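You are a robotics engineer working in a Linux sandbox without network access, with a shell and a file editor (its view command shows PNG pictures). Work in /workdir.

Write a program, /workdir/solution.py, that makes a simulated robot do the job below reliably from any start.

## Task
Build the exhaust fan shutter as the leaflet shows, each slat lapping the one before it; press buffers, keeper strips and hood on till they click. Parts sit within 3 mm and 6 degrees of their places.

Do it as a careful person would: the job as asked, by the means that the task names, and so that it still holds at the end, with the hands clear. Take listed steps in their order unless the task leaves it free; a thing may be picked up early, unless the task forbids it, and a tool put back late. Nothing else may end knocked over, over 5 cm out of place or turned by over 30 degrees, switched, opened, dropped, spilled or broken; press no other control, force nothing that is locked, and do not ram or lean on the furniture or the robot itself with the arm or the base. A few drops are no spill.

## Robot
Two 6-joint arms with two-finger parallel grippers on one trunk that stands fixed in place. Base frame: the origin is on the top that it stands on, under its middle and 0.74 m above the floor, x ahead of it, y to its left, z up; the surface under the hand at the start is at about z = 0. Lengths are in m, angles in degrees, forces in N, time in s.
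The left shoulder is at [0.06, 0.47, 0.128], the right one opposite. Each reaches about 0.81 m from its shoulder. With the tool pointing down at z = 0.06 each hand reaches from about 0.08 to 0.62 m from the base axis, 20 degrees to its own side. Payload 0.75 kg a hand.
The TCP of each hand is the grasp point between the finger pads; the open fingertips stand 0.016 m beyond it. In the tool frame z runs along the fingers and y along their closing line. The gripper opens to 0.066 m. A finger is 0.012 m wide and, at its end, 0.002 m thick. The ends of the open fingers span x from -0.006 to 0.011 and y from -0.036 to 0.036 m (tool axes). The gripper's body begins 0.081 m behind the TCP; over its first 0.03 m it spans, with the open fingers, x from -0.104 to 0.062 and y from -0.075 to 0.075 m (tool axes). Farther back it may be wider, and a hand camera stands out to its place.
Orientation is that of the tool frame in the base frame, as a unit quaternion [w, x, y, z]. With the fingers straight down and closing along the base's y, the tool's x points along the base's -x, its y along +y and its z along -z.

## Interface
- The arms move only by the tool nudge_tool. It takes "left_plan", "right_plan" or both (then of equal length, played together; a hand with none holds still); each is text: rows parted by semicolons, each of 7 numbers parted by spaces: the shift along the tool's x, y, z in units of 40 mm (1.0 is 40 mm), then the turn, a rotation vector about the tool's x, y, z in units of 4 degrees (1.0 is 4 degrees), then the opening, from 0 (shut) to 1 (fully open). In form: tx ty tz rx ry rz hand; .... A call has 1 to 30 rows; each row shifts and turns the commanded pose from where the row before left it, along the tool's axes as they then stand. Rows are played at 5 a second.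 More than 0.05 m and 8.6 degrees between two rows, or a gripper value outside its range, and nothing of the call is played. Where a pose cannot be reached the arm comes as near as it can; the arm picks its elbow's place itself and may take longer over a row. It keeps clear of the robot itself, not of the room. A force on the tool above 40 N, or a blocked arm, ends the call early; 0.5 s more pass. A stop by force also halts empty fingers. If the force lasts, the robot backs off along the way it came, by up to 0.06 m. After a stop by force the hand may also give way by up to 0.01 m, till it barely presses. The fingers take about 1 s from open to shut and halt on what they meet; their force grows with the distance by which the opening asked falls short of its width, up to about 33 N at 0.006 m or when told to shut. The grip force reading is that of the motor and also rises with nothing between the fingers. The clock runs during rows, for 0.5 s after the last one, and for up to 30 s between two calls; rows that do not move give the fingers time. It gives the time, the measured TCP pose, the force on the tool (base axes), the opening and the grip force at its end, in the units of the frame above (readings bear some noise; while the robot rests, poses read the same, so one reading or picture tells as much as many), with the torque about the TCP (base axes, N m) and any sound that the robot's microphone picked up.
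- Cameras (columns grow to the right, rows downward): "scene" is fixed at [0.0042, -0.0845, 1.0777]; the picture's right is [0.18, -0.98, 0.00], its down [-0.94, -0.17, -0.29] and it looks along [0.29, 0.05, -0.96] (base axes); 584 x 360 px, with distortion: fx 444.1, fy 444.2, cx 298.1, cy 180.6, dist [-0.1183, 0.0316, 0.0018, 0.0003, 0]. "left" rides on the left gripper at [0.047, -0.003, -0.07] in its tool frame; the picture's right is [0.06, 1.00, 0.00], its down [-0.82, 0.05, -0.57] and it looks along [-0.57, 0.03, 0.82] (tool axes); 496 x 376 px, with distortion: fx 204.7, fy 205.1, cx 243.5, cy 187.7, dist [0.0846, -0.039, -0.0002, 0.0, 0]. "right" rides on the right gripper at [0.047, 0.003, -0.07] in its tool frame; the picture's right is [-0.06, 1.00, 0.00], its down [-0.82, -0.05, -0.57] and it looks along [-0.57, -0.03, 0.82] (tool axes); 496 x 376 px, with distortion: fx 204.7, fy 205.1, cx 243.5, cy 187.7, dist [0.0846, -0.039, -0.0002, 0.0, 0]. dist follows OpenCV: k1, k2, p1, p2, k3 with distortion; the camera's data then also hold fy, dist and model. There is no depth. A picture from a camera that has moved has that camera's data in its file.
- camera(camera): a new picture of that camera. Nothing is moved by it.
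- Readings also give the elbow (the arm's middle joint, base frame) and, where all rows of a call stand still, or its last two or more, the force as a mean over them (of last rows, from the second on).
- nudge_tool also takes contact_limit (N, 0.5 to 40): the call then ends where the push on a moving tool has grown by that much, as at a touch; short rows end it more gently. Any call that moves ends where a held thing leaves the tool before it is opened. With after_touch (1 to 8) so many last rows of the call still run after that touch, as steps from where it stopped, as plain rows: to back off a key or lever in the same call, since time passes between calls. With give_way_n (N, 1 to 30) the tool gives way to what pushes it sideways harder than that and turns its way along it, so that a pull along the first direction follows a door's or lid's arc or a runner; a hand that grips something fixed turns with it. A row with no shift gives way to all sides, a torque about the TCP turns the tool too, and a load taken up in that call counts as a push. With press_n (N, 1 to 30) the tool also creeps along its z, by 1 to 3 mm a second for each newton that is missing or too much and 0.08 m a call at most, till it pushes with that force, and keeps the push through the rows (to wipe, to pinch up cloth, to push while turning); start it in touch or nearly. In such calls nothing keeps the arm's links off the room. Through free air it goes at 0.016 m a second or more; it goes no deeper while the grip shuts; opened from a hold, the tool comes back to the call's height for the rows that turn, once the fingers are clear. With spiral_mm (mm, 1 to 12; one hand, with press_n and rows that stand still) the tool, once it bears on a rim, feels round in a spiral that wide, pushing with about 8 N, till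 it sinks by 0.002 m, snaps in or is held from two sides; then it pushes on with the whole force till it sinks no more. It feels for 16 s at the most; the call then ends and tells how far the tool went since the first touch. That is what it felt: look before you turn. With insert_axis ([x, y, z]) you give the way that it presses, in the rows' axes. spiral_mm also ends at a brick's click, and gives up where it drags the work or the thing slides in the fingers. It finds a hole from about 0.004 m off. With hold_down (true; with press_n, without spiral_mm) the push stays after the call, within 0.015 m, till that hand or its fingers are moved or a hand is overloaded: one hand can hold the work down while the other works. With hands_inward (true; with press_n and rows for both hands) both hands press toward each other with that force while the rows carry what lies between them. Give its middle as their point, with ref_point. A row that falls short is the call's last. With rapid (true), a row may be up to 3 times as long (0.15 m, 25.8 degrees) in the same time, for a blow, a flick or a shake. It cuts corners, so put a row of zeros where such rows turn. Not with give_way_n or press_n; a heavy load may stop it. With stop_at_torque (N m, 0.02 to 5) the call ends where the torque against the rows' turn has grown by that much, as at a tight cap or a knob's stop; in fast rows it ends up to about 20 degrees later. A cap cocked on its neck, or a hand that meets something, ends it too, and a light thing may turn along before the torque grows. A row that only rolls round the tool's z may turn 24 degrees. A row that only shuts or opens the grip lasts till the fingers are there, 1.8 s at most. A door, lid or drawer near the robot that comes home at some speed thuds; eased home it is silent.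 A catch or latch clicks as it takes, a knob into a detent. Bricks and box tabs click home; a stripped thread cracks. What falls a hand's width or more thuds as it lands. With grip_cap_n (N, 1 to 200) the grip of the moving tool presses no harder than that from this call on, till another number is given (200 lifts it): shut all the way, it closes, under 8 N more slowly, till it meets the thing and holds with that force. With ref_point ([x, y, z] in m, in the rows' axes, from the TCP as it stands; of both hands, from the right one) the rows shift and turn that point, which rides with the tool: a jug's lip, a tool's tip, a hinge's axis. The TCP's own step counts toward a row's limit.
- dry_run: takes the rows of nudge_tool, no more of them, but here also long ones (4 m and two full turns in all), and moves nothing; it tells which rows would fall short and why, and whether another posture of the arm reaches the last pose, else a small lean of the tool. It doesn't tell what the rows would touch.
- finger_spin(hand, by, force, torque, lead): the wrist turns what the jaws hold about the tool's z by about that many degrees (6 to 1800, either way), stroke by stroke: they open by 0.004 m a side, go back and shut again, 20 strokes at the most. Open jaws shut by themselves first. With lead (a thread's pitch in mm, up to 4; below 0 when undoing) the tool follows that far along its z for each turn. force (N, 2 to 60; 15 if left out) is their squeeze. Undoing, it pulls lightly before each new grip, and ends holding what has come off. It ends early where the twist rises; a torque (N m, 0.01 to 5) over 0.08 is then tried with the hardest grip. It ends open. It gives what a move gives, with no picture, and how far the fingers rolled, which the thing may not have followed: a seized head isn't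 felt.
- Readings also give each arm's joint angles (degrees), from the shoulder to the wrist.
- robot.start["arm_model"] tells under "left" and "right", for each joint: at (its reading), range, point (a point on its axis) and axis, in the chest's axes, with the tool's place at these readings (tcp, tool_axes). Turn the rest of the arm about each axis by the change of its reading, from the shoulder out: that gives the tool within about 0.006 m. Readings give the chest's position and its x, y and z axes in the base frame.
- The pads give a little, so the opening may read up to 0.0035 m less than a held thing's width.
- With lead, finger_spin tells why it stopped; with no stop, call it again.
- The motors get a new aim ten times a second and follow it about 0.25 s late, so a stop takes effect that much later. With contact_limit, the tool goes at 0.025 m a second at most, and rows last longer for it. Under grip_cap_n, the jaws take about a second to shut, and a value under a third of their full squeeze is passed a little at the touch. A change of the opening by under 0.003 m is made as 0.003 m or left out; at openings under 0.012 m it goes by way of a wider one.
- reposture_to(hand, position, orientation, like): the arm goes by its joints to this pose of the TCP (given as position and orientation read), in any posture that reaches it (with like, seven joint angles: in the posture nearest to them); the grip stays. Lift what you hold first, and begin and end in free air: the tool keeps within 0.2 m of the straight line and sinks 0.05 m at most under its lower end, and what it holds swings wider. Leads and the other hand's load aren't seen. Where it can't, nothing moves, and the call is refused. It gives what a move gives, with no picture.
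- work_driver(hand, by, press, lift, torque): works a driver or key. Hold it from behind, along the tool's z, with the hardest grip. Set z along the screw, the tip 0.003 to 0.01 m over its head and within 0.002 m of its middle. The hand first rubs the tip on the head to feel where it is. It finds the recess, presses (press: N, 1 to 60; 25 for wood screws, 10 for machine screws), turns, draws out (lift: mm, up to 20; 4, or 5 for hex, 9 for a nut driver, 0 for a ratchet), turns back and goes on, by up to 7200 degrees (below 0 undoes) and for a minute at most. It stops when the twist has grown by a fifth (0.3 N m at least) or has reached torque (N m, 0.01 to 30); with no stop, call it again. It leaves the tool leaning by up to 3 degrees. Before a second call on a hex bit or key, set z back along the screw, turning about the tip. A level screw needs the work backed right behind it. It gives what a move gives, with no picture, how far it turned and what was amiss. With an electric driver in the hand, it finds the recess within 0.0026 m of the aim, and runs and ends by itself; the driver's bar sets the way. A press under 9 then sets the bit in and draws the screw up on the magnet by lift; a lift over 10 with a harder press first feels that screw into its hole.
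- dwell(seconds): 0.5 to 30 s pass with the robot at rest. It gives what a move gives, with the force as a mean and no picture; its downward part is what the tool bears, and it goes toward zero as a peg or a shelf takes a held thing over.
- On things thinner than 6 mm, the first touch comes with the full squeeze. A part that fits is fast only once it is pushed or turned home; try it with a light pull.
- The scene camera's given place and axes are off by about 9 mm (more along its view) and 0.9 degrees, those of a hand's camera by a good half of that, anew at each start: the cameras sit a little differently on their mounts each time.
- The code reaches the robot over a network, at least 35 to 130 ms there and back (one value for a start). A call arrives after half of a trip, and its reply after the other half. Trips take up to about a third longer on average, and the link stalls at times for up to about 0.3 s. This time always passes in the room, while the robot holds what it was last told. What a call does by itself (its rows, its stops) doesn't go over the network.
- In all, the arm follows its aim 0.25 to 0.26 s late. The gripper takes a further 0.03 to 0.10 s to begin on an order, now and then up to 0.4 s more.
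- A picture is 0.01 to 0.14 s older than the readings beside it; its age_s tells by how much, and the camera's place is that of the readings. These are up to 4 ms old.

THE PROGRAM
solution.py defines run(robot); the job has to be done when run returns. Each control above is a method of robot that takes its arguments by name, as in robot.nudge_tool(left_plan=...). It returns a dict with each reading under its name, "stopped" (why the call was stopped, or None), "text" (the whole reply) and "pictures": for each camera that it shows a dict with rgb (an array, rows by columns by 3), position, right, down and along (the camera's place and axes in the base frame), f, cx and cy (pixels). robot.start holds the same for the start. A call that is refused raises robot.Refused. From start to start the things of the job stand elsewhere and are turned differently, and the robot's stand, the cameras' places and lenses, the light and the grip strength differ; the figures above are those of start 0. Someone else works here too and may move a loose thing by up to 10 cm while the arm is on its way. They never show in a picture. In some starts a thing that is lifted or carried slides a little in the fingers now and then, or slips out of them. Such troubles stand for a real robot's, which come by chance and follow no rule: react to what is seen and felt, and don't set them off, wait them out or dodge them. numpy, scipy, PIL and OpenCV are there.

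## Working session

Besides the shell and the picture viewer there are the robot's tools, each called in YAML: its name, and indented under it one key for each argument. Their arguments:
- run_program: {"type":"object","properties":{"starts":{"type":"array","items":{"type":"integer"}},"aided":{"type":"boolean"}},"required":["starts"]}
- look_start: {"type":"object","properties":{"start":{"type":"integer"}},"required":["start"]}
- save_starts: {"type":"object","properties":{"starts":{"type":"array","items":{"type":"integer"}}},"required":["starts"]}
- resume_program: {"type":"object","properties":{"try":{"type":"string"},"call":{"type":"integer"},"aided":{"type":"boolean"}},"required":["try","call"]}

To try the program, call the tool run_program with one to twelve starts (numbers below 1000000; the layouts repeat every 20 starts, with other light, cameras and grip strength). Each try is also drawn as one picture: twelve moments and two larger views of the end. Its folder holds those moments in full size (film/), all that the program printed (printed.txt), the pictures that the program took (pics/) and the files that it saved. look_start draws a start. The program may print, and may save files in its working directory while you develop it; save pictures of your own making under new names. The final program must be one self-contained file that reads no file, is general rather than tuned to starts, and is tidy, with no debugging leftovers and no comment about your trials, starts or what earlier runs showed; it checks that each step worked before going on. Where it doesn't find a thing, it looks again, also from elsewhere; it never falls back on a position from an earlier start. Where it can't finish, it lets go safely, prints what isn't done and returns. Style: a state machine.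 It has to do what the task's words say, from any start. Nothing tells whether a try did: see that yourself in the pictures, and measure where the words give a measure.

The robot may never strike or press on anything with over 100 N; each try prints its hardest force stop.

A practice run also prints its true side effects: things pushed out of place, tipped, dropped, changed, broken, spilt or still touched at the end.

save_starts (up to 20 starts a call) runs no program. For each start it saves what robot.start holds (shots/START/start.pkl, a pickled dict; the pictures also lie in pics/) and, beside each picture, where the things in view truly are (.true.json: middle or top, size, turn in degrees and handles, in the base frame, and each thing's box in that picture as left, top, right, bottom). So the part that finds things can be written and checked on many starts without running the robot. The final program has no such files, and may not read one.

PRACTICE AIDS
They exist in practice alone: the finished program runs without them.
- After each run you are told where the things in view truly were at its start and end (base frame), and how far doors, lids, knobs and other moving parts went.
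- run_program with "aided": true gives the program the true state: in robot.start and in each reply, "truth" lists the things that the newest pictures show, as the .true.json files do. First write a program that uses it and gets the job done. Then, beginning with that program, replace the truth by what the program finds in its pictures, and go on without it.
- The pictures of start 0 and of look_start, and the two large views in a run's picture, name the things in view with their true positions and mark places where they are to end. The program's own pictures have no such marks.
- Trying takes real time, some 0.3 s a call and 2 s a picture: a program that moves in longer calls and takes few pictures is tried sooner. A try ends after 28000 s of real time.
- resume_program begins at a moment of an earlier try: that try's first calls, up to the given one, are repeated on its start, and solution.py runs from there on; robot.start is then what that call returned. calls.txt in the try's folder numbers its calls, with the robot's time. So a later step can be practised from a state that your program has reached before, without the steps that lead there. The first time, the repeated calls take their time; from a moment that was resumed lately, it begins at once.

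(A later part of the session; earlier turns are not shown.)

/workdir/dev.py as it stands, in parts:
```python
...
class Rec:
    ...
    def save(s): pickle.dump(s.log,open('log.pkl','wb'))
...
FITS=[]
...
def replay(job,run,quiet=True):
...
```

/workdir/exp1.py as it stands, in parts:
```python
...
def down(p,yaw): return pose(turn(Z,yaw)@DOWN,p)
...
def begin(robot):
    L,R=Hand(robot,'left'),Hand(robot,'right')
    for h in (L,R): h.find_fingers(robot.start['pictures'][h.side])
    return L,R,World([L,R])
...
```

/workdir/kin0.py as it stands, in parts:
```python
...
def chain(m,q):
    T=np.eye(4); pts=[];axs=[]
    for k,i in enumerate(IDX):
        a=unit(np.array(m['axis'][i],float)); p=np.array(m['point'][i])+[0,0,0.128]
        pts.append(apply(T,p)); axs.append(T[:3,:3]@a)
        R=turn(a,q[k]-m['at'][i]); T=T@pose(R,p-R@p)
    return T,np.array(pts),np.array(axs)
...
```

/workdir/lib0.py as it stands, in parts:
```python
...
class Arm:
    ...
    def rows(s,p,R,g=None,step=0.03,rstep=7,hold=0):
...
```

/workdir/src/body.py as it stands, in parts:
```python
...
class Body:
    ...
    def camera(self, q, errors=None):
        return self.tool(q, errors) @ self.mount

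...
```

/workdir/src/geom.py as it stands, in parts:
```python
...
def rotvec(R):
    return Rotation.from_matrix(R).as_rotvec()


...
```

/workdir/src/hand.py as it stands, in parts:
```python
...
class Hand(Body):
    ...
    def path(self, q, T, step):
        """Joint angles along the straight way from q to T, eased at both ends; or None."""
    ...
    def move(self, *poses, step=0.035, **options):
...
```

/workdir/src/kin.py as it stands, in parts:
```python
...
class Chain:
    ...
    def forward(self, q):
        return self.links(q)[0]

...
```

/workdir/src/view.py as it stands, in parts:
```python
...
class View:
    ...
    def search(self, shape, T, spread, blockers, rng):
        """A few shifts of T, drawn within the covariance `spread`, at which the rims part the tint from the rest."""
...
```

View /workdir/runs/015_start7/film.png

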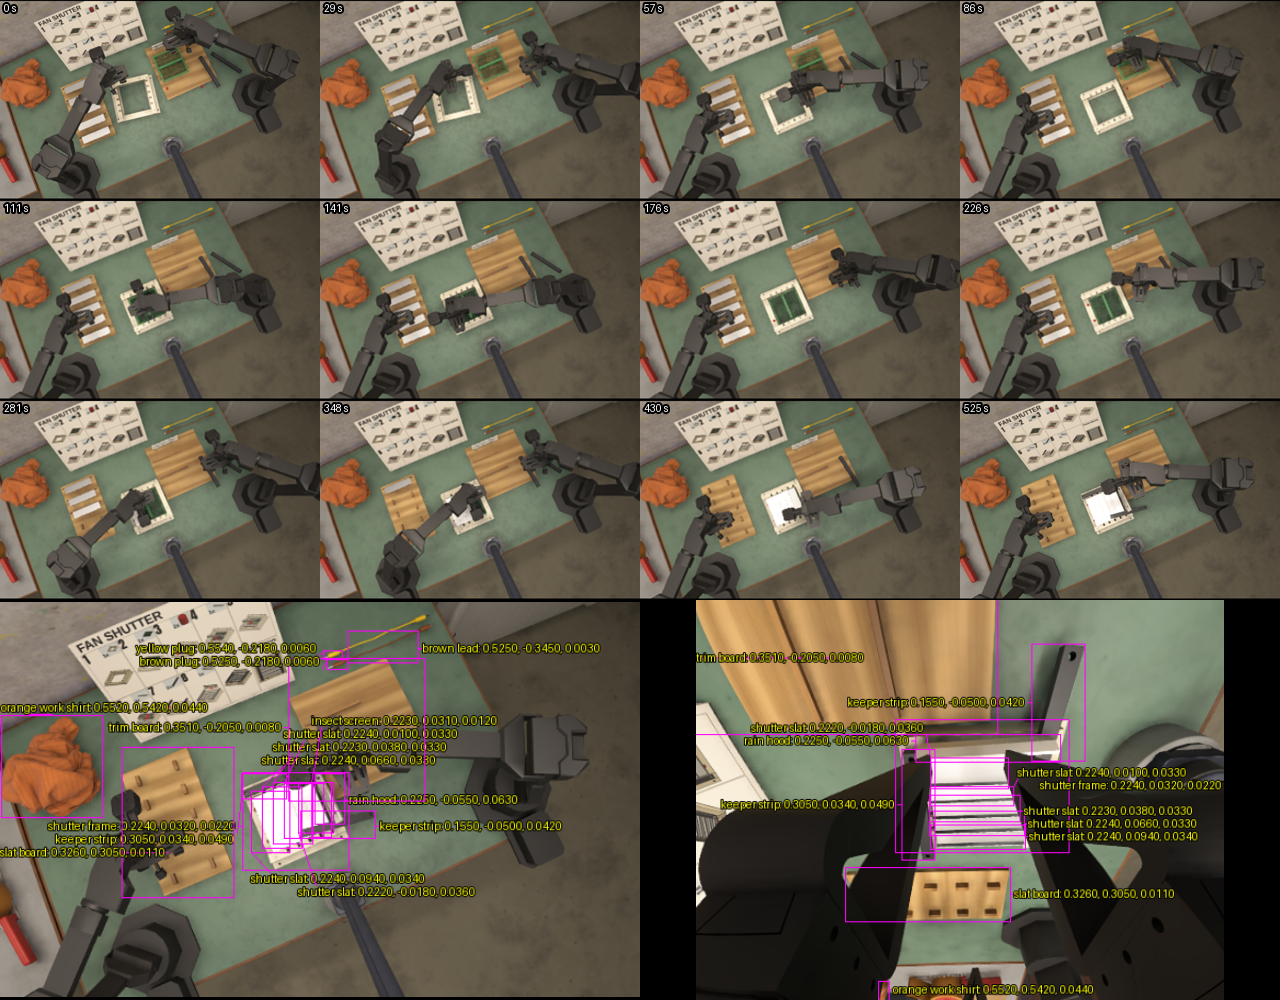

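```bash
cd /workdir; cat models.py; cat > exp2.py <<'E'
from exp1 import *
def job(robot):
    L,R,W=begin(robot)
    L.move(down((0.3,0.33,0.16),0)); R.move(down((0.3,-0.3,0.16),0))
    def dry(h,Ts):
        aim=h.chain.forward(h.command); rows=[]
        for g in Ts:
            D=inv(aim)@g; aim=g; rows.append(' '.join('%.6f'%v for v in np.r_[D[:3,3]/0.04,np.degrees(rotvec(D[:3,:3]))/4,1]))
        return robot.dry_run(**{h.side+'_plan':';'.join(rows)})['text']
    import re
    out=[]
    for h,s in ((R,-1),(L,1)):
      for z in (0.05,0.15) if s<0 else (0.05,):
        for y in (0.2,0.1,0.0,-0.05):
            res=[]
            for yaw in (-60,0,45,90,135,180):
                yaw*=-s
                t=dry(h,[down((0.25,0.2*s,z),yaw/2),down((0.25,0.2*s,z),yaw)]+[down((0.25-0.01*k,y*s,z),yaw) for k in range(26)])
                m=re.search(r'row (\d+)',t); res.append((int(250-10*(int(m[1])-3)),'B' if 'body' in t[:200] else t[:0]+'?') if m else None); out.append(t)
            print(h.side,z,y*s,res)
    print(out[14][:600])
E
cat > solution.py <<'E'
import sys; sys.path.insert(0,'/workdir')
import exp2 as E
def run(robot):
    r=E.Rec(robot)
    try: E.job(r)
    finally: r.save()
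E
```

```text
from src.world import *
from cal_frame import F0
def ns(t): return SimpleNamespace(**t)
FR=dict(xi=70.1,xo=90.1,xf=106.1,zf=2.2,yo=96,yis=70.3,yih=74.2,H=33,Hs=17.8,xl=63.3,zl=2.7,xp=82.3,p0=-46,pitch=28.05,wt=4.9,wb=3,zc=28.6,zp=24.6,kx=81,ky=80.1,kr=2.75,kz=42.8,hx=45,hy=86.2,hr=2.75,hz=42.5,bx=40,by=-79.4,br=2,bz=25.5,ox=98.2,oy=80,orr=2.7)
def frame(t):
    g=ns(t); P='pale'; S=[box(-g.xi,g.xi,-g.yo,-g.yis,0,g.Hs,P),box(-g.xi,g.xi,g.yih,g.yo,0,g.H,P)]
    for s in (-1,1):
        S+=[box(s*g.xp,s*g.xo,-g.yo,g.yo,0,g.H,P),box(s*g.xo,s*g.xf,-g.yo,g.yo,0,g.zf,P),box(s*g.xi,s*g.xp,-g.yo,g.yo,0,g.zp,P),box(s*g.xl,s*g.xi,-g.yis,g.yih,0,g.zl,P)]
        ys=[g.p0+i*g.pitch for i in range(5)]
        for a,b in zip([None]+ys,ys+[None]):
            pr=[(-g.yo,g.H),(-g.yo,g.zp)] if a is None else [(a+g.wt,g.H),(a+g.wb,g.zc),(a+g.wb,g.zp)]
            pr+=[(g.yo,g.zp),(g.yo,g.H)] if b is None else [(b-g.wb,g.zp),(b-g.wb,g.zc),(b-g.wt,g.H)]
            S.append(prism(0,s*g.xi,s*g.xp,pr,P))
        S+=[rod(2,g.H,g.kz,s*g.kx,y,g.kr,P) for y in (-g.ky,g.ky)]+[rod(2,g.H,g.hz,s*g.hx,g.hy,g.hr,P),rod(2,g.Hs,g.bz,s*g.bx,g.by,g.br,P)]
        S+=[rod(2,g.zf,g.zf+0.1,s*g.ox,y,g.orr,'black') for y in (-g.oy,g.oy)]
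    return Shape(S)
SL=dict(L=68.3,Lp=80.3,y0=-18.5,y1=-17,y2=15.7,yp=15.7,t=1.5,z1=-1.5,zl=7,zp=-4.3,rr=2.8,rp=2.2)
def slat(t):
    g=ns(t); P='pale'
    return Shape([box(-g.L,g.L,g.y0,g.y2,g.z1-g.t,g.z1,P),box(-g.L,g.L,g.y0,g.y1,g.z1,g.zl,P),rod(0,-g.L,g.L,g.yp,g.zp,g.rr,P),rod(0,g.L,g.Lp,g.yp,g.zp,g.rp,'black'),rod(0,-g.Lp,-g.L,g.yp,g.zp,g.rp,'black')],3.)
SC=dict(xo=68.7,yo=70.5,xi=61.1,yi=62.7,h=3,bx=61,by=5.9,H=16,b0=2)
def screen(t):
    g=ns(t); P='green'
    return Shape([box(s*g.xi,s*g.xo,-g.yo,g.yo,0,g.h,P) for s in (-1,1)]+[box(-g.xi,g.xi,s*g.yi,s*g.yo,0,g.h,P) for s in (-1,1)]+[box(-g.bx,g.bx,-g.by,g.by,g.b0,g.H,P),box(-g.xi,g.xi,-g.yi,g.yi,g.b0-0.5,g.b0,'mesh')])
HO=dict(L=69,W=9,h=9.7,y0=9,y1=8.8,z1=22.6,y3=1.25,t0=3.2,t1=3.2,z1i=22.5,t3=3.2,H=36,Hi=36,hx=45,hy=0,hr=3.35)
def hood(t):
    g=ns(t); P='pale'; o=[(g.y0,g.h),(g.y1,g.z1),(g.y3,g.H)]; i=[(g.y0-g.t0,g.h),(g.y1-g.t1,g.z1i),(g.y3-g.t3,g.Hi)]
    return Shape([box(-g.L,g.L,-g.W,g.W,0,g.h,P)]+[prism(0,-g.L,g.L,[o[k],o[k+1],i[k+1],i[k]],P) for k in range(2)]+[rod(2,g.h,g.h+.1,s*g.hx,g.hy,g.hr,'black') for s in (-1,1)],3.)
KE=dict(W=9,L=88,h=12,hy=0,hx=80,hr=3.4)
def keeper(t):
    g=ns(t)
    return Shape([box(-g.L,g.L,-g.W,g.W,0,g.h,'dark')]+[rod(2,g.h,g.h+.2,s*g.hx,g.hy,g.hr,'black') for s in (-1,1)],3.)
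BU=dict(r=6,h=12)
def buffer(t):
    g=ns(t); return Shape([rod(2,0,g.h,0,0,g.r,'red',16)],1.5)
def draw(view,items,sc=2,gam=1):
    im=cv2.resize((255*(view.rgb/255.)**gam).astype(np.uint8),None,fx=sc,fy=sc,interpolation=cv2.INTER_CUBIC)
    for shape,T in items:
        P,a,rim=view.edges(shape,T,(),max(0.7,4/sc))
        for (u,v),r in zip(view.project(apply(T,P)),rim):
            cv2.circle(im,(int(round(((u+.5)*sc-.5)*8)),int(round(((v+.5)*sc-.5)*8))),5,(255,0,0) if r else (0,90,255),-1,cv2.LINE_AA,3)
    return im
def sheet(ims,cols,path='v/m.png'):
    ims=list(ims); H=max(i.shape[0] for i in ims);W=max(i.shape[1] for i in ims)
    ims=[cv2.copyMakeBorder(i,0,H-i.shape[0],0,W-i.shape[1],0) for i in ims]
    while len(ims)%cols: ims.append(ims[0]*0)
    cv2.imwrite(path,np.vstack([np.hstack(ims[i:i+cols]) for i in range(0,len(ims),cols)])[:,:,::-1])
U=np.r_[[1e3]*3,[57.3]*3]
np.set_printoptions(linewidth=200,suppress=True,precision=2)
def bundle(recs,make,th,free,iters=7,prior=2.0,w0=2.0):
    """recs: [view,T,cov,blockers]"""
    th=dict(th); th0=dict(th); T0=[r[1] for r in recs]
    for it in range(iters):
        sh=make(th); pert=[make({**th,k:th[k]+0.01}) for k in free]
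        H=np.eye(len(free))/prior**2; g=np.array([th0[k]-th[k] for k in free])/prior**2; keep=[];res=[]
        for i,(v,T,cov,bl) in enumerate(recs):
            P,a,rim=sh.edges(inv(T)[:3,3],2.5/v.focal[0]); e,fr=sh.last
            m=v.shows(v.project(apply(T,P)))
            for o,pl in bl:
                eye=inv(pl)[:3,3]; m&=o.cast(eye,apply(inv(pl)@T,P)-eye,-0.7*MM)[0]>1
            if m.sum()<10: keep.append(None); continue
            P,a,rim,e,fr=P[m],a[m]/v.focal[0],rim[m],e[m],fr[m][:,None]
            J,px,n=v.jacobian(T,P,a); pos,w=v.steps(px,n,rim,sh.tint,5)
            Jt=np.stack([((p.heads[e]*(1-fr)+p.tails[e]*fr-P)@T[:3,:3].T*J[:,:3]).sum(1)/0.01 for p in pert],1)
            sg=max(0.7,w0-it*0.25); l=w*np.exp(-0.5*(pos/sg)**2); t=l.sum(1); m=(l*pos).sum(1)/(t+1e-9); q=t/(t+0.15); res.append(np.c_[m,q]); q=q/2
            Pi=np.linalg.inv(cov*2)
            A=(J.T*q)@J+Pi; B=(J.T*q)@Jt; b=(J.T*q)@m+Pi@gap(T0[i],T)
            H+=(Jt.T*q)@Jt-B.T@np.linalg.solve(A,B); g+=(Jt.T*q)@m-B.T@np.linalg.solve(A,b); keep.append((A,B,b))
        d=np.linalg.solve(H,g)
        for k,x in zip(free,d): th[k]+=x
        for i,k in enumerate(keep):
            if k: recs[i][1]=nudged(recs[i][1],np.linalg.solve(k[0],k[2]-k[1]@d))
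    res=np.vstack(res); sd=np.sqrt(np.diag(np.linalg.inv(H)))
    print('rms %.2f inl %.2f'%(np.sqrt((res[:,0]**2*res[:,1]).sum()/res[:,1].sum()),res[:,1].mean()),' '.join('%s=%.2f(%.2f)'%(k,th[k],s) for k,s in zip(free,sd)))
    return {k:round(float(v),2) for k,v in th.items()}
def crop(view,shape,T,point,size=40,sc=5,gam=1,over=True):
    u=view.project(apply(T,np.array([point])*MM))[0]; im=draw(view,[(shape,T)] if over else [],sc,gam)
    return cv2.getRectSubPix(im,(2*size*sc,2*size*sc),(float(u[0]*sc),float(u[1]*sc)))
```

run_program:
  starts: [1]
  aided: true

```text
start 1: the program ran to its end; ended at 8 s after 74 calls; force stops 0; side effects: none; picture: runs/016_start1/film.png
truly, at the start (base frame, m): shutter frame middle [0.259, 0.019, 0.022], turned -9.0 degrees; shutter slat middle [0.175, 0.256, 0.024], turned -93.0 degrees; shutter slat middle [0.239, 0.253, 0.024], turned -93.0 degrees; shutter slat middle [0.302, 0.249, 0.024], turned -93.0 degrees; shutter slat middle [0.366, 0.246, 0.024], turned -93.0 degrees; shutter slat middle [0.43, 0.243, 0.024], turned -93.0 degrees; insect screen middle [0.315, -0.205, 0.024], turned -90.0 degrees; rubber buffer middle [0.172, -0.2, 0.015], turned -166.0 degrees; rubber buffer middle [0.153, -0.253, 0.006], turned 3.0 degrees; keeper strip middle [0.275, -0.317, 0.015], turned -90.0 degrees; keeper strip middle [0.282, -0.451, 0.011], turned -15.0 degrees; rain hood middle [0.425, -0.225, 0.027], turned -90.0 degrees; leaflet middle [0.59, 0.003, 0.133], turned -88.0 degrees; trim board middle [0.3, -0.255, 0.008], turned -90.0 degrees; slat board middle [0.303, 0.249, 0.011], turned -93.0 degrees; brown plug middle [0.475, -0.268, 0.006], turned 0.0 degrees
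truly, at the end (base frame, m): shutter frame middle [0.259, 0.019, 0.022], turned -9.0 degrees; shutter slat middle [0.175, 0.256, 0.024], turned -93.0 degrees; shutter slat middle [0.239, 0.253, 0.024], turned -93.0 degrees; shutter slat middle [0.302, 0.249, 0.024], turned -93.0 degrees; shutter slat middle [0.366, 0.246, 0.024], turned -93.0 degrees; shutter slat middle [0.43, 0.243, 0.024], turned -93.0 degrees; insect screen middle [0.315, -0.205, 0.024], turned -90.0 degrees; rubber buffer middle [0.172, -0.2, 0.015], turned -166.0 degrees; rubber buffer middle [0.153, -0.253, 0.006], turned 3.0 degrees; keeper strip middle [0.275, -0.317, 0.015], turned -90.0 degrees; keeper strip middle [0.282, -0.451, 0.011], turned -15.0 degrees; rain hood middle [0.425, -0.225, 0.027], turned -90.0 degrees; trim board middle [0.3, -0.255, 0.008], turned -90.0 degrees; slat board middle [0.303, 0.249, 0.011], turned -93.0 degrees; brown plug middle [0.475, -0.268, 0.006], turned 0.0 degrees; brown lead middle [0.475, -0.395, 0.003]
right 0.05 -0.2 [(120, 'B'), (120, 'B'), (120, 'B'), (120, 'B'), (120, 'B'), (120, 'B')]
right 0.05 -0.1 [(140, 'B'), (140, 'B'), (140, 'B'), (140, 'B'), (140, 'B'), (140, 'B')]
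right 0.05 -0.0 [(160, 'B'), (160, 'B'), (160, 'B'), (160, 'B'), (160, 'B'), (160, 'B')]
right 0.05 0.05 [(170, 'B'), (180, 'B'), (180, 'B'), (170, 'B'), (180, 'B'), (170, 'B')]
right 0.15 -0.2 [(120, 'B'), (120, 'B'), (120, 'B'), (120, 'B'), (120, 'B'), (120, 'B')]
right 0.15 -0.1 [(140, 'B'), (140, 'B'), (140, 'B'), (140, 'B'), (140, 'B'), (140, 'B')]
right 0.15 -0.0 [(160, 'B'), (160, 'B'), (160, 'B'), (160, 'B'), (160, 'B'), (160, 'B')]
right 0.15 0.05 [(180, 'B'), (180, 'B'), (180, 'B'), (180, 'B'), (180, 'B'), (180, 'B')]
left 0.05 0.2 [(120, 'B'), (120, 'B'), (120, 'B'), (120, 'B'), (120, 'B'), (120, 'B')]
left 0.05 0.1 [(140, 'B'), (140, 'B'), (140, 'B'), (140, 'B'), (140, 'B'), (140, 'B')]
left 0.05 0.0 [(160, 'B'), (160, 'B'), (160, 'B'), (160, 'B'), (160, 'B'), (160, 'B')]
left 0.05 -0.05 [(170, 'B'), (170, 'B'), (170, 'B'), (170, 'B'), (170, 'B'), (170, 'B')]
right hand would fall short: row 12, 13, 14, 15, 16, 17, 18, 19, 20, 21, 22, 23, 24, 25, 26, 27, 28 (row 12: the arm would meet the robot's body; short by 0.011 m and 0.0 degrees; no clear posture reaches the last pose from here)
```

```bash
cd /workdir; cat > grab.py <<'E'
from dev import *
import exp3, src.parts as P
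exp3.shot=lambda *a:None
replay(exp3.job,'runs/015_start7')
names={id(getattr(P,n)):n for n in 'FRAME SCREEN BUFFER SLAT KEEPER HOOD'.split()}
out=[]
for v,sh,T,cov,bl,f in FITS:
    if id(sh) in names and f: v.maps={}; v.side=v.body.side if hasattr(v,'body') and v.body else v.side; out.append((v,names[id(sh)],f.T,cov,[(names[id(s)],t) for s,t in bl],f.match))
for o in out:
    v=o[0]
    if v.body: v.cam=v.body.camera(v.q); v.body=None
pickle.dump(out,open('/tmp/fits.pkl','wb'))
print([(i,o[1][:3],round(o[2][2,3],2)) for i,o in enumerate(out)])
E
python grab.py
```

```text
[(0, 'FRA', np.float64(0.19)), (1, 'FRA', np.float64(0.18)), (2, 'FRA', np.float64(0.2)), (3, 'FRA', np.float64(0.19)), (4, 'FRA', np.float64(0.13)), (5, 'FRA', np.float64(0.1)), (6, 'FRA', np.float64(0.1)), (7, 'FRA', np.float64(0.1)), (8, 'FRA', np.float64(0.1)), (9, 'FRA', np.float64(0.19)), (10, 'FRA', np.float64(0.23)), (11, 'FRA', np.float64(0.19)), (12, 'FRA', np.float64(0.22)), (13, 'FRA', np.float64(0.19)), (14, 'SCR', np.float64(0.18)), (15, 'SCR', np.float64(0.14)), (16, 'SCR', np.float64(0.12)), (17, 'SCR', np.float64(0.12)), (18, 'FRA', np.float64(0.17)), (19, 'SCR', np.float64(0.12)), (20, 'FRA', np.float64(0.15)), (21, 'SCR', np.float64(0.12)), (22, 'FRA', np.float64(0.15)), (23, 'SCR', np.float64(0.16)), (24, 'BUF', np.float64(0.16)), (25, 'BUF', np.float64(0.13)), (26, 'BUF', np.float64(0.11)), (27, 'BUF', np.float64(0.11)), (28, 'FRA', np.float64(0.08)), (29, 'BUF', np.float64(0.11)), (30, 'FRA', np.float64(0.06)), (31, 'BUF', np.float64(0.11)), (32, 'FRA', np.float64(0.06)), (33, 'BUF', np.float64(0.14)), (34, 'BUF', np.float64(0.18)), (35, 'BUF', np.float64(0.14)), (36, 'BUF', np.float64(0.11)), (37, 'BUF', np.float64(0.11)), (38, 'FRA', np.float64(0.19)), (39, 'BUF', np.float64(0.11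)), (40, 'FRA', np.float64(0.17)), (41, 'BUF', np.float64(0.11)), (42, 'FRA', np.float64(0.17)), (43, 'BUF', np.float64(0.16)), (44, 'SLA', np.float64(0.16)), (45, 'SLA', np.float64(0.13)), (46, 'SLA', np.float64(0.1)), (47, 'SLA', np.float64(0.1)), (48, 'FRA', np.float64(0.16)), (49, 'SLA', np.float64(0.1)), (50, 'FRA', np.float64(0.14)), (51, 'SLA', np.float64(0.15)), (52, 'SLA', np.float64(0.16)), (53, 'SLA', np.float64(0.13)), (54, 'SLA', np.float64(0.11)), (55, 'SLA', np.float64(0.11)), (56, 'FRA', np.float64(0.17)), (57, 'SLA', np.float64(0.11)), (58, 'FRA', np.float64(0.14)), (59, 'SLA', np.float64(0.15)), (60, 'SLA', np.float64(0.16)), (61, 'SLA', np.float64(0.13)), (62, 'SLA', np.float64(0.11)), (63, 'SLA', np.float64(0.11)), (64, 'FRA', np.float64(0.17)), (65, 'SLA', np.float64(0.11)), (66, 'FRA', np.float64(0.14)), (67, 'SLA', np.float64(0.15)), (68, 'SLA', np.float64(0.16)), (69, 'SLA', np.float64(0.13)), (70, 'SLA', np.float64(0.11)), (71, 'SLA', np.float64(0.11)), (72, 'FRA', np.float64(0.17)), (73, 'SLA', np.float64(0.11)), (74, 'FRA', np.float64(0.14)), (75, 'SLA', np.float64(0.15)), (76, 'SLA', np.float64(0.16)), (77, 'SLA', np.float64(0.13)), (78, 'SLA', np.float64(0.11)), (79, 'SLA', np.float64(0.11)), (80, 'FRA', np.float64(0.17)), (81, 'SLA', np.float64(0.11)), (82, 'FRA', np.float64(0.14)), (83, 'SLA', np.float64(0.15)), (84, 'KEE', np.float64(0.18)), (85, 'KEE', np.float64(0.15)), (86, 'KEE', np.float64(0.12)), (87, 'KEE', np.float64(0.12)), (88, 'FRA', np.float64(0.23)), (89, 'KEE', np.float64(0.12)), (90, 'FRA', np.float64(0.23)), (91, 'KEE', np.float64(0.18)), (92, 'KEE', np.float64(0.18)), (93, 'KEE', np.float64(0.15)), (94, 'KEE', np.float64(0.13)), (95, 'KEE', np.float64(0.13)), (96, 'FRA', np.float64(0.18)), (97, 'KEE', np.float64(0.13)), (98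, 'FRA', np.float64(0.16)), (99, 'KEE', np.float64(0.16)), (100, 'HOO', np.float64(0.17)), (101, 'HOO', np.float64(0.14)), (102, 'HOO', np.float64(0.12)), (103, 'HOO', np.float64(0.12)), (104, 'FRA', np.float64(0.18)), (105, 'HOO', np.float64(0.12)), (106, 'FRA', np.float64(0.15)), (107, 'HOO', np.float64(0.15))]
```

```bash
cd /workdir && ls -la && wc -l src/*.py *.py && cat src/geom.py src/kin.py
```

```text
total 200
drwxr-xr-x  9 agent agent 4096 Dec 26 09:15 .
drwxr-xr-x 22 root  root  4096 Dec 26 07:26 ..
drwxr-xr-x  2 agent agent 4096 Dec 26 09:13 __pycache__
-rw-r--r--  1 agent agent  789 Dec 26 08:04 an_fric.py
-rw-r--r--  1 agent agent  507 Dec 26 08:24 an_k.py
-rw-r--r--  1 agent agent  761 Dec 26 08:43 an_l2.py
-rw-r--r--  1 agent agent  536 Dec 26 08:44 an_l3.py
-rw-r--r--  1 agent agent  303 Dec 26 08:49 an_l4.py
-rw-r--r--  1 agent agent 1305 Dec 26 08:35 an_lag.py
-rw-r--r--  1 agent agent 3645 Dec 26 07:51 cal_finger.py
-rw-r--r--  1 agent agent 1680 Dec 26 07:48 cal_frame.py
-rw-r--r--  1 agent agent  392 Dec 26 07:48 cal_frame2.py
-rw-r--r--  1 agent agent  805 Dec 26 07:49 cal_frame3.py
-rw-r--r--  1 agent agent 2137 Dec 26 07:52 cal_parts.py
-rw-r--r--  1 agent agent  667 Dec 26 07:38 crop.py
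-rw-r--r--  1 agent agent 2691 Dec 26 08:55 dev.py
-rw-r--r--  1 agent agent 3743 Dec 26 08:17 exp1.py
-rw-r--r--  1 agent agent  991 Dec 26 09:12 exp2.py
-rw-r--r--  1 agent agent 7007 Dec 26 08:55 exp3.py
-rw-r--r--  1 agent agent 4602 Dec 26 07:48 fT.pkl
-rw-r--r--  1 agent agent 5399 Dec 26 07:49 fT2.pkl
-rw-r--r--  1 agent agent 5399 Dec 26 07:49 fT3.pkl
-rw-r--r--  1 agent agent 2265 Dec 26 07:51 fing.pkl
-rw-r--r--  1 agent agent  598 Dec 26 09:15 grab.py
-rw-r--r--  1 agent agent 2215 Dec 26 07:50 kin0.py
-rw-r--r--  1 agent agent 2711 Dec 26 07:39 lib0.py
-rw-r--r--  1 agent agent 5498 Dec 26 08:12 models.py
-rw-r--r--  1 agent agent  694 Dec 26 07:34 mont.py
-rw-r--r--  1 agent agent 7052 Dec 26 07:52 pT.pkl
drwxr-xr-x  2 agent agent 4096 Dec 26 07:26 pics
-rw-r--r--  1 agent agent  789 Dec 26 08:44 plot.py
drwxr-xr-x 19 agent agent 4096 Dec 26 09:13 runs
-rw-r--r--  1 agent agent  478 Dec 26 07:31 sheet.py
drwxr-xr-x 22 agent agent 4096 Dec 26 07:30 shots
-rw-r--r--  1 agent agent  134 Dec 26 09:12 solution.py
drwxr-xr-x  3 agent agent 4096 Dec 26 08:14 src
drwxr-xr-x  3 agent agent 4096 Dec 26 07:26 start0
-rw-r--r--  1 agent agent  673 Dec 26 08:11 t_b.py
-rw-r--r--  1 agent agent  625 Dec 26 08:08 t_fing.py
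-rw-r--r--  1 agent agent 2257 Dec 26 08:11 t_world.py
drwxr-xr-x  2 agent agent 4096 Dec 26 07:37 v
-rw-r--r--  1 agent agent 9914 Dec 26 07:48 vis0.py
   98 src/body.py
   52 src/geom.py
  160 src/hand.py
   53 src/kin.py
   30 src/parts.py
   90 src/shape.py
  186 src/view.py
   83 src/world.py
   15 an_fric.py
   11 an_k.py
    9 an_l2.py
    5 an_l3.py
    8 an_l4.py
   20 an_lag.py
   53 cal_finger.py
   22 cal_frame.py
    7 cal_frame2.py
   13 cal_frame3.py
   34 cal_parts.py
   14 crop.py
   59 dev.py
   59 exp1.py
   21 exp2.py
  108 exp3.py
   13 grab.py
   36 kin0.py
   50 lib0.py
   78 models.py
   14 mont.py
   12 plot.py
   12 sheet.py
    6 solution.py
   12 t_b.py
   11 t_fing.py
   36 t_world.py
  167 vis0.py
 1657 total
import numpy as np
import cv2
from scipy.spatial.transform import Rotation

MM = 0.001
X, Y, Z = np.eye(3)


def unit(v):
    return v / np.linalg.norm(v, axis=-1, keepdims=True)


def rot(vector):
    return Rotation.from_rotvec(vector).as_matrix()


def turn(axis, degrees):
    return rot(np.radians(degrees) * np.asarray(axis, float))


def rotvec(R):
    return Rotation.from_matrix(R).as_rotvec()


def pose(R=None, p=(0, 0, 0)):
    T = np.eye(4)
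    if R is not None:
        T[:3, :3] = R
    T[:3, 3] = p
    return T


def inv(T):
    return pose(T[:3, :3].T, -T[:3, :3].T @ T[:3, 3])


def apply(T, points):
    return np.asarray(points) @ T[:3, :3].T + T[:3, 3]


def nudged(T, d):
    """T shifted by d[:3] and turned by d[3:] about its own origin, both in the outer axes."""
    return pose(rot(d[3:]) @ T[:3, :3], T[:3, 3] + d[:3])


def gap(A, B):
    """The six numbers d for which nudged(B, d) is A."""
    return np.r_[A[:3, 3] - B[:3, 3], rotvec(A[:3, :3] @ B[:3, :3].T)]


def skew(v):
    return np.array([[0, -v[2], v[1]], [v[2], 0, -v[0]], [-v[1], v[0], 0]])
from src.geom import *

JOINTS = [0, 1, 3, 4, 5, 6]
DOWN = np.diag([-1.0, 1.0, -1.0])


class Chain:
    """An arm's joints as the robot describes them. Angles are in radians."""

    def __init__(self, model, chest):
        self.zero = np.radians(model["at"])[JOINTS]
        self.range = np.radians(model["range"])[JOINTS]
        self.points = np.array(model["point"])[JOINTS] + chest
        self.axes = unit(np.array(model["axis"])[JOINTS])
        self.cross = np.array([skew(a) for a in self.axes])
        self.tool = pose(Rotation.from_matrix(np.array(model["tool_axes"]).T).as_matrix(), np.array(model["tcp"]) + chest)

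    def links(self, q):
        """The tool's pose, and a point and the direction of each joint's axis."""
        R, p, points, axes = np.eye(3), np.zeros(3), [], []
        for angle, point, axis, K in zip(q - self.zero, self.points, self.axes, self.cross):
            points.append(R @ point + p)
            axes.append(R @ axis)
            R = R @ (np.eye(3) + np.sin(angle) * K + (1 - np.cos(angle)) * K @ K)
            p = points[-1] - R @ point
        return pose(R, p) @ self.tool, np.array(points), np.array(axes)

    def forward(self, q):
        return self.links(q)[0]

    def jacobian(self, q):
        T, points, axes = self.links(q)
        return np.c_[np.cross(axes, T[:3, 3] - points), axes].T

    def inverse(self, T, q):
        """The joint angles near q that bring the tool to T, or None."""
        weight = np.array([1, 1, 1, 0.2, 0.2, 0.2])
        for _ in range(25):
            now, points, axes = self.links(q)
            miss = gap(T, now) * weight
            if np.abs(miss).max() < 1e-6:
                return q
            J = np.c_[np.cross(axes, now[:3, 3] - points), axes].T * weight[:, None]
            step = np.linalg.solve(J.T @ J + 1e-6 * np.eye(6), J.T @ miss)
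            q = q + step * min(1, 0.5 / np.abs(step).max())
        return None

    def weight_torque(self, q):
        """The torque of the arm's own weight about each joint."""
        T, p, axes = self.links(q)
        masses = [(1, (p[1] + p[2]) / 2, 0.8), (2, (p[2] + p[3]) / 2, 0.35), (3, (p[3] + p[4]) / 2, 0.35),
                  (5, T[:3, 3] - 0.11 * T[:3, 2], 0.7)]
        return sum((np.arange(6) <= link) * (axes * np.cross(at - p, -9.81 * kg * Z)).sum(1) for link, at, kg in masses)
```

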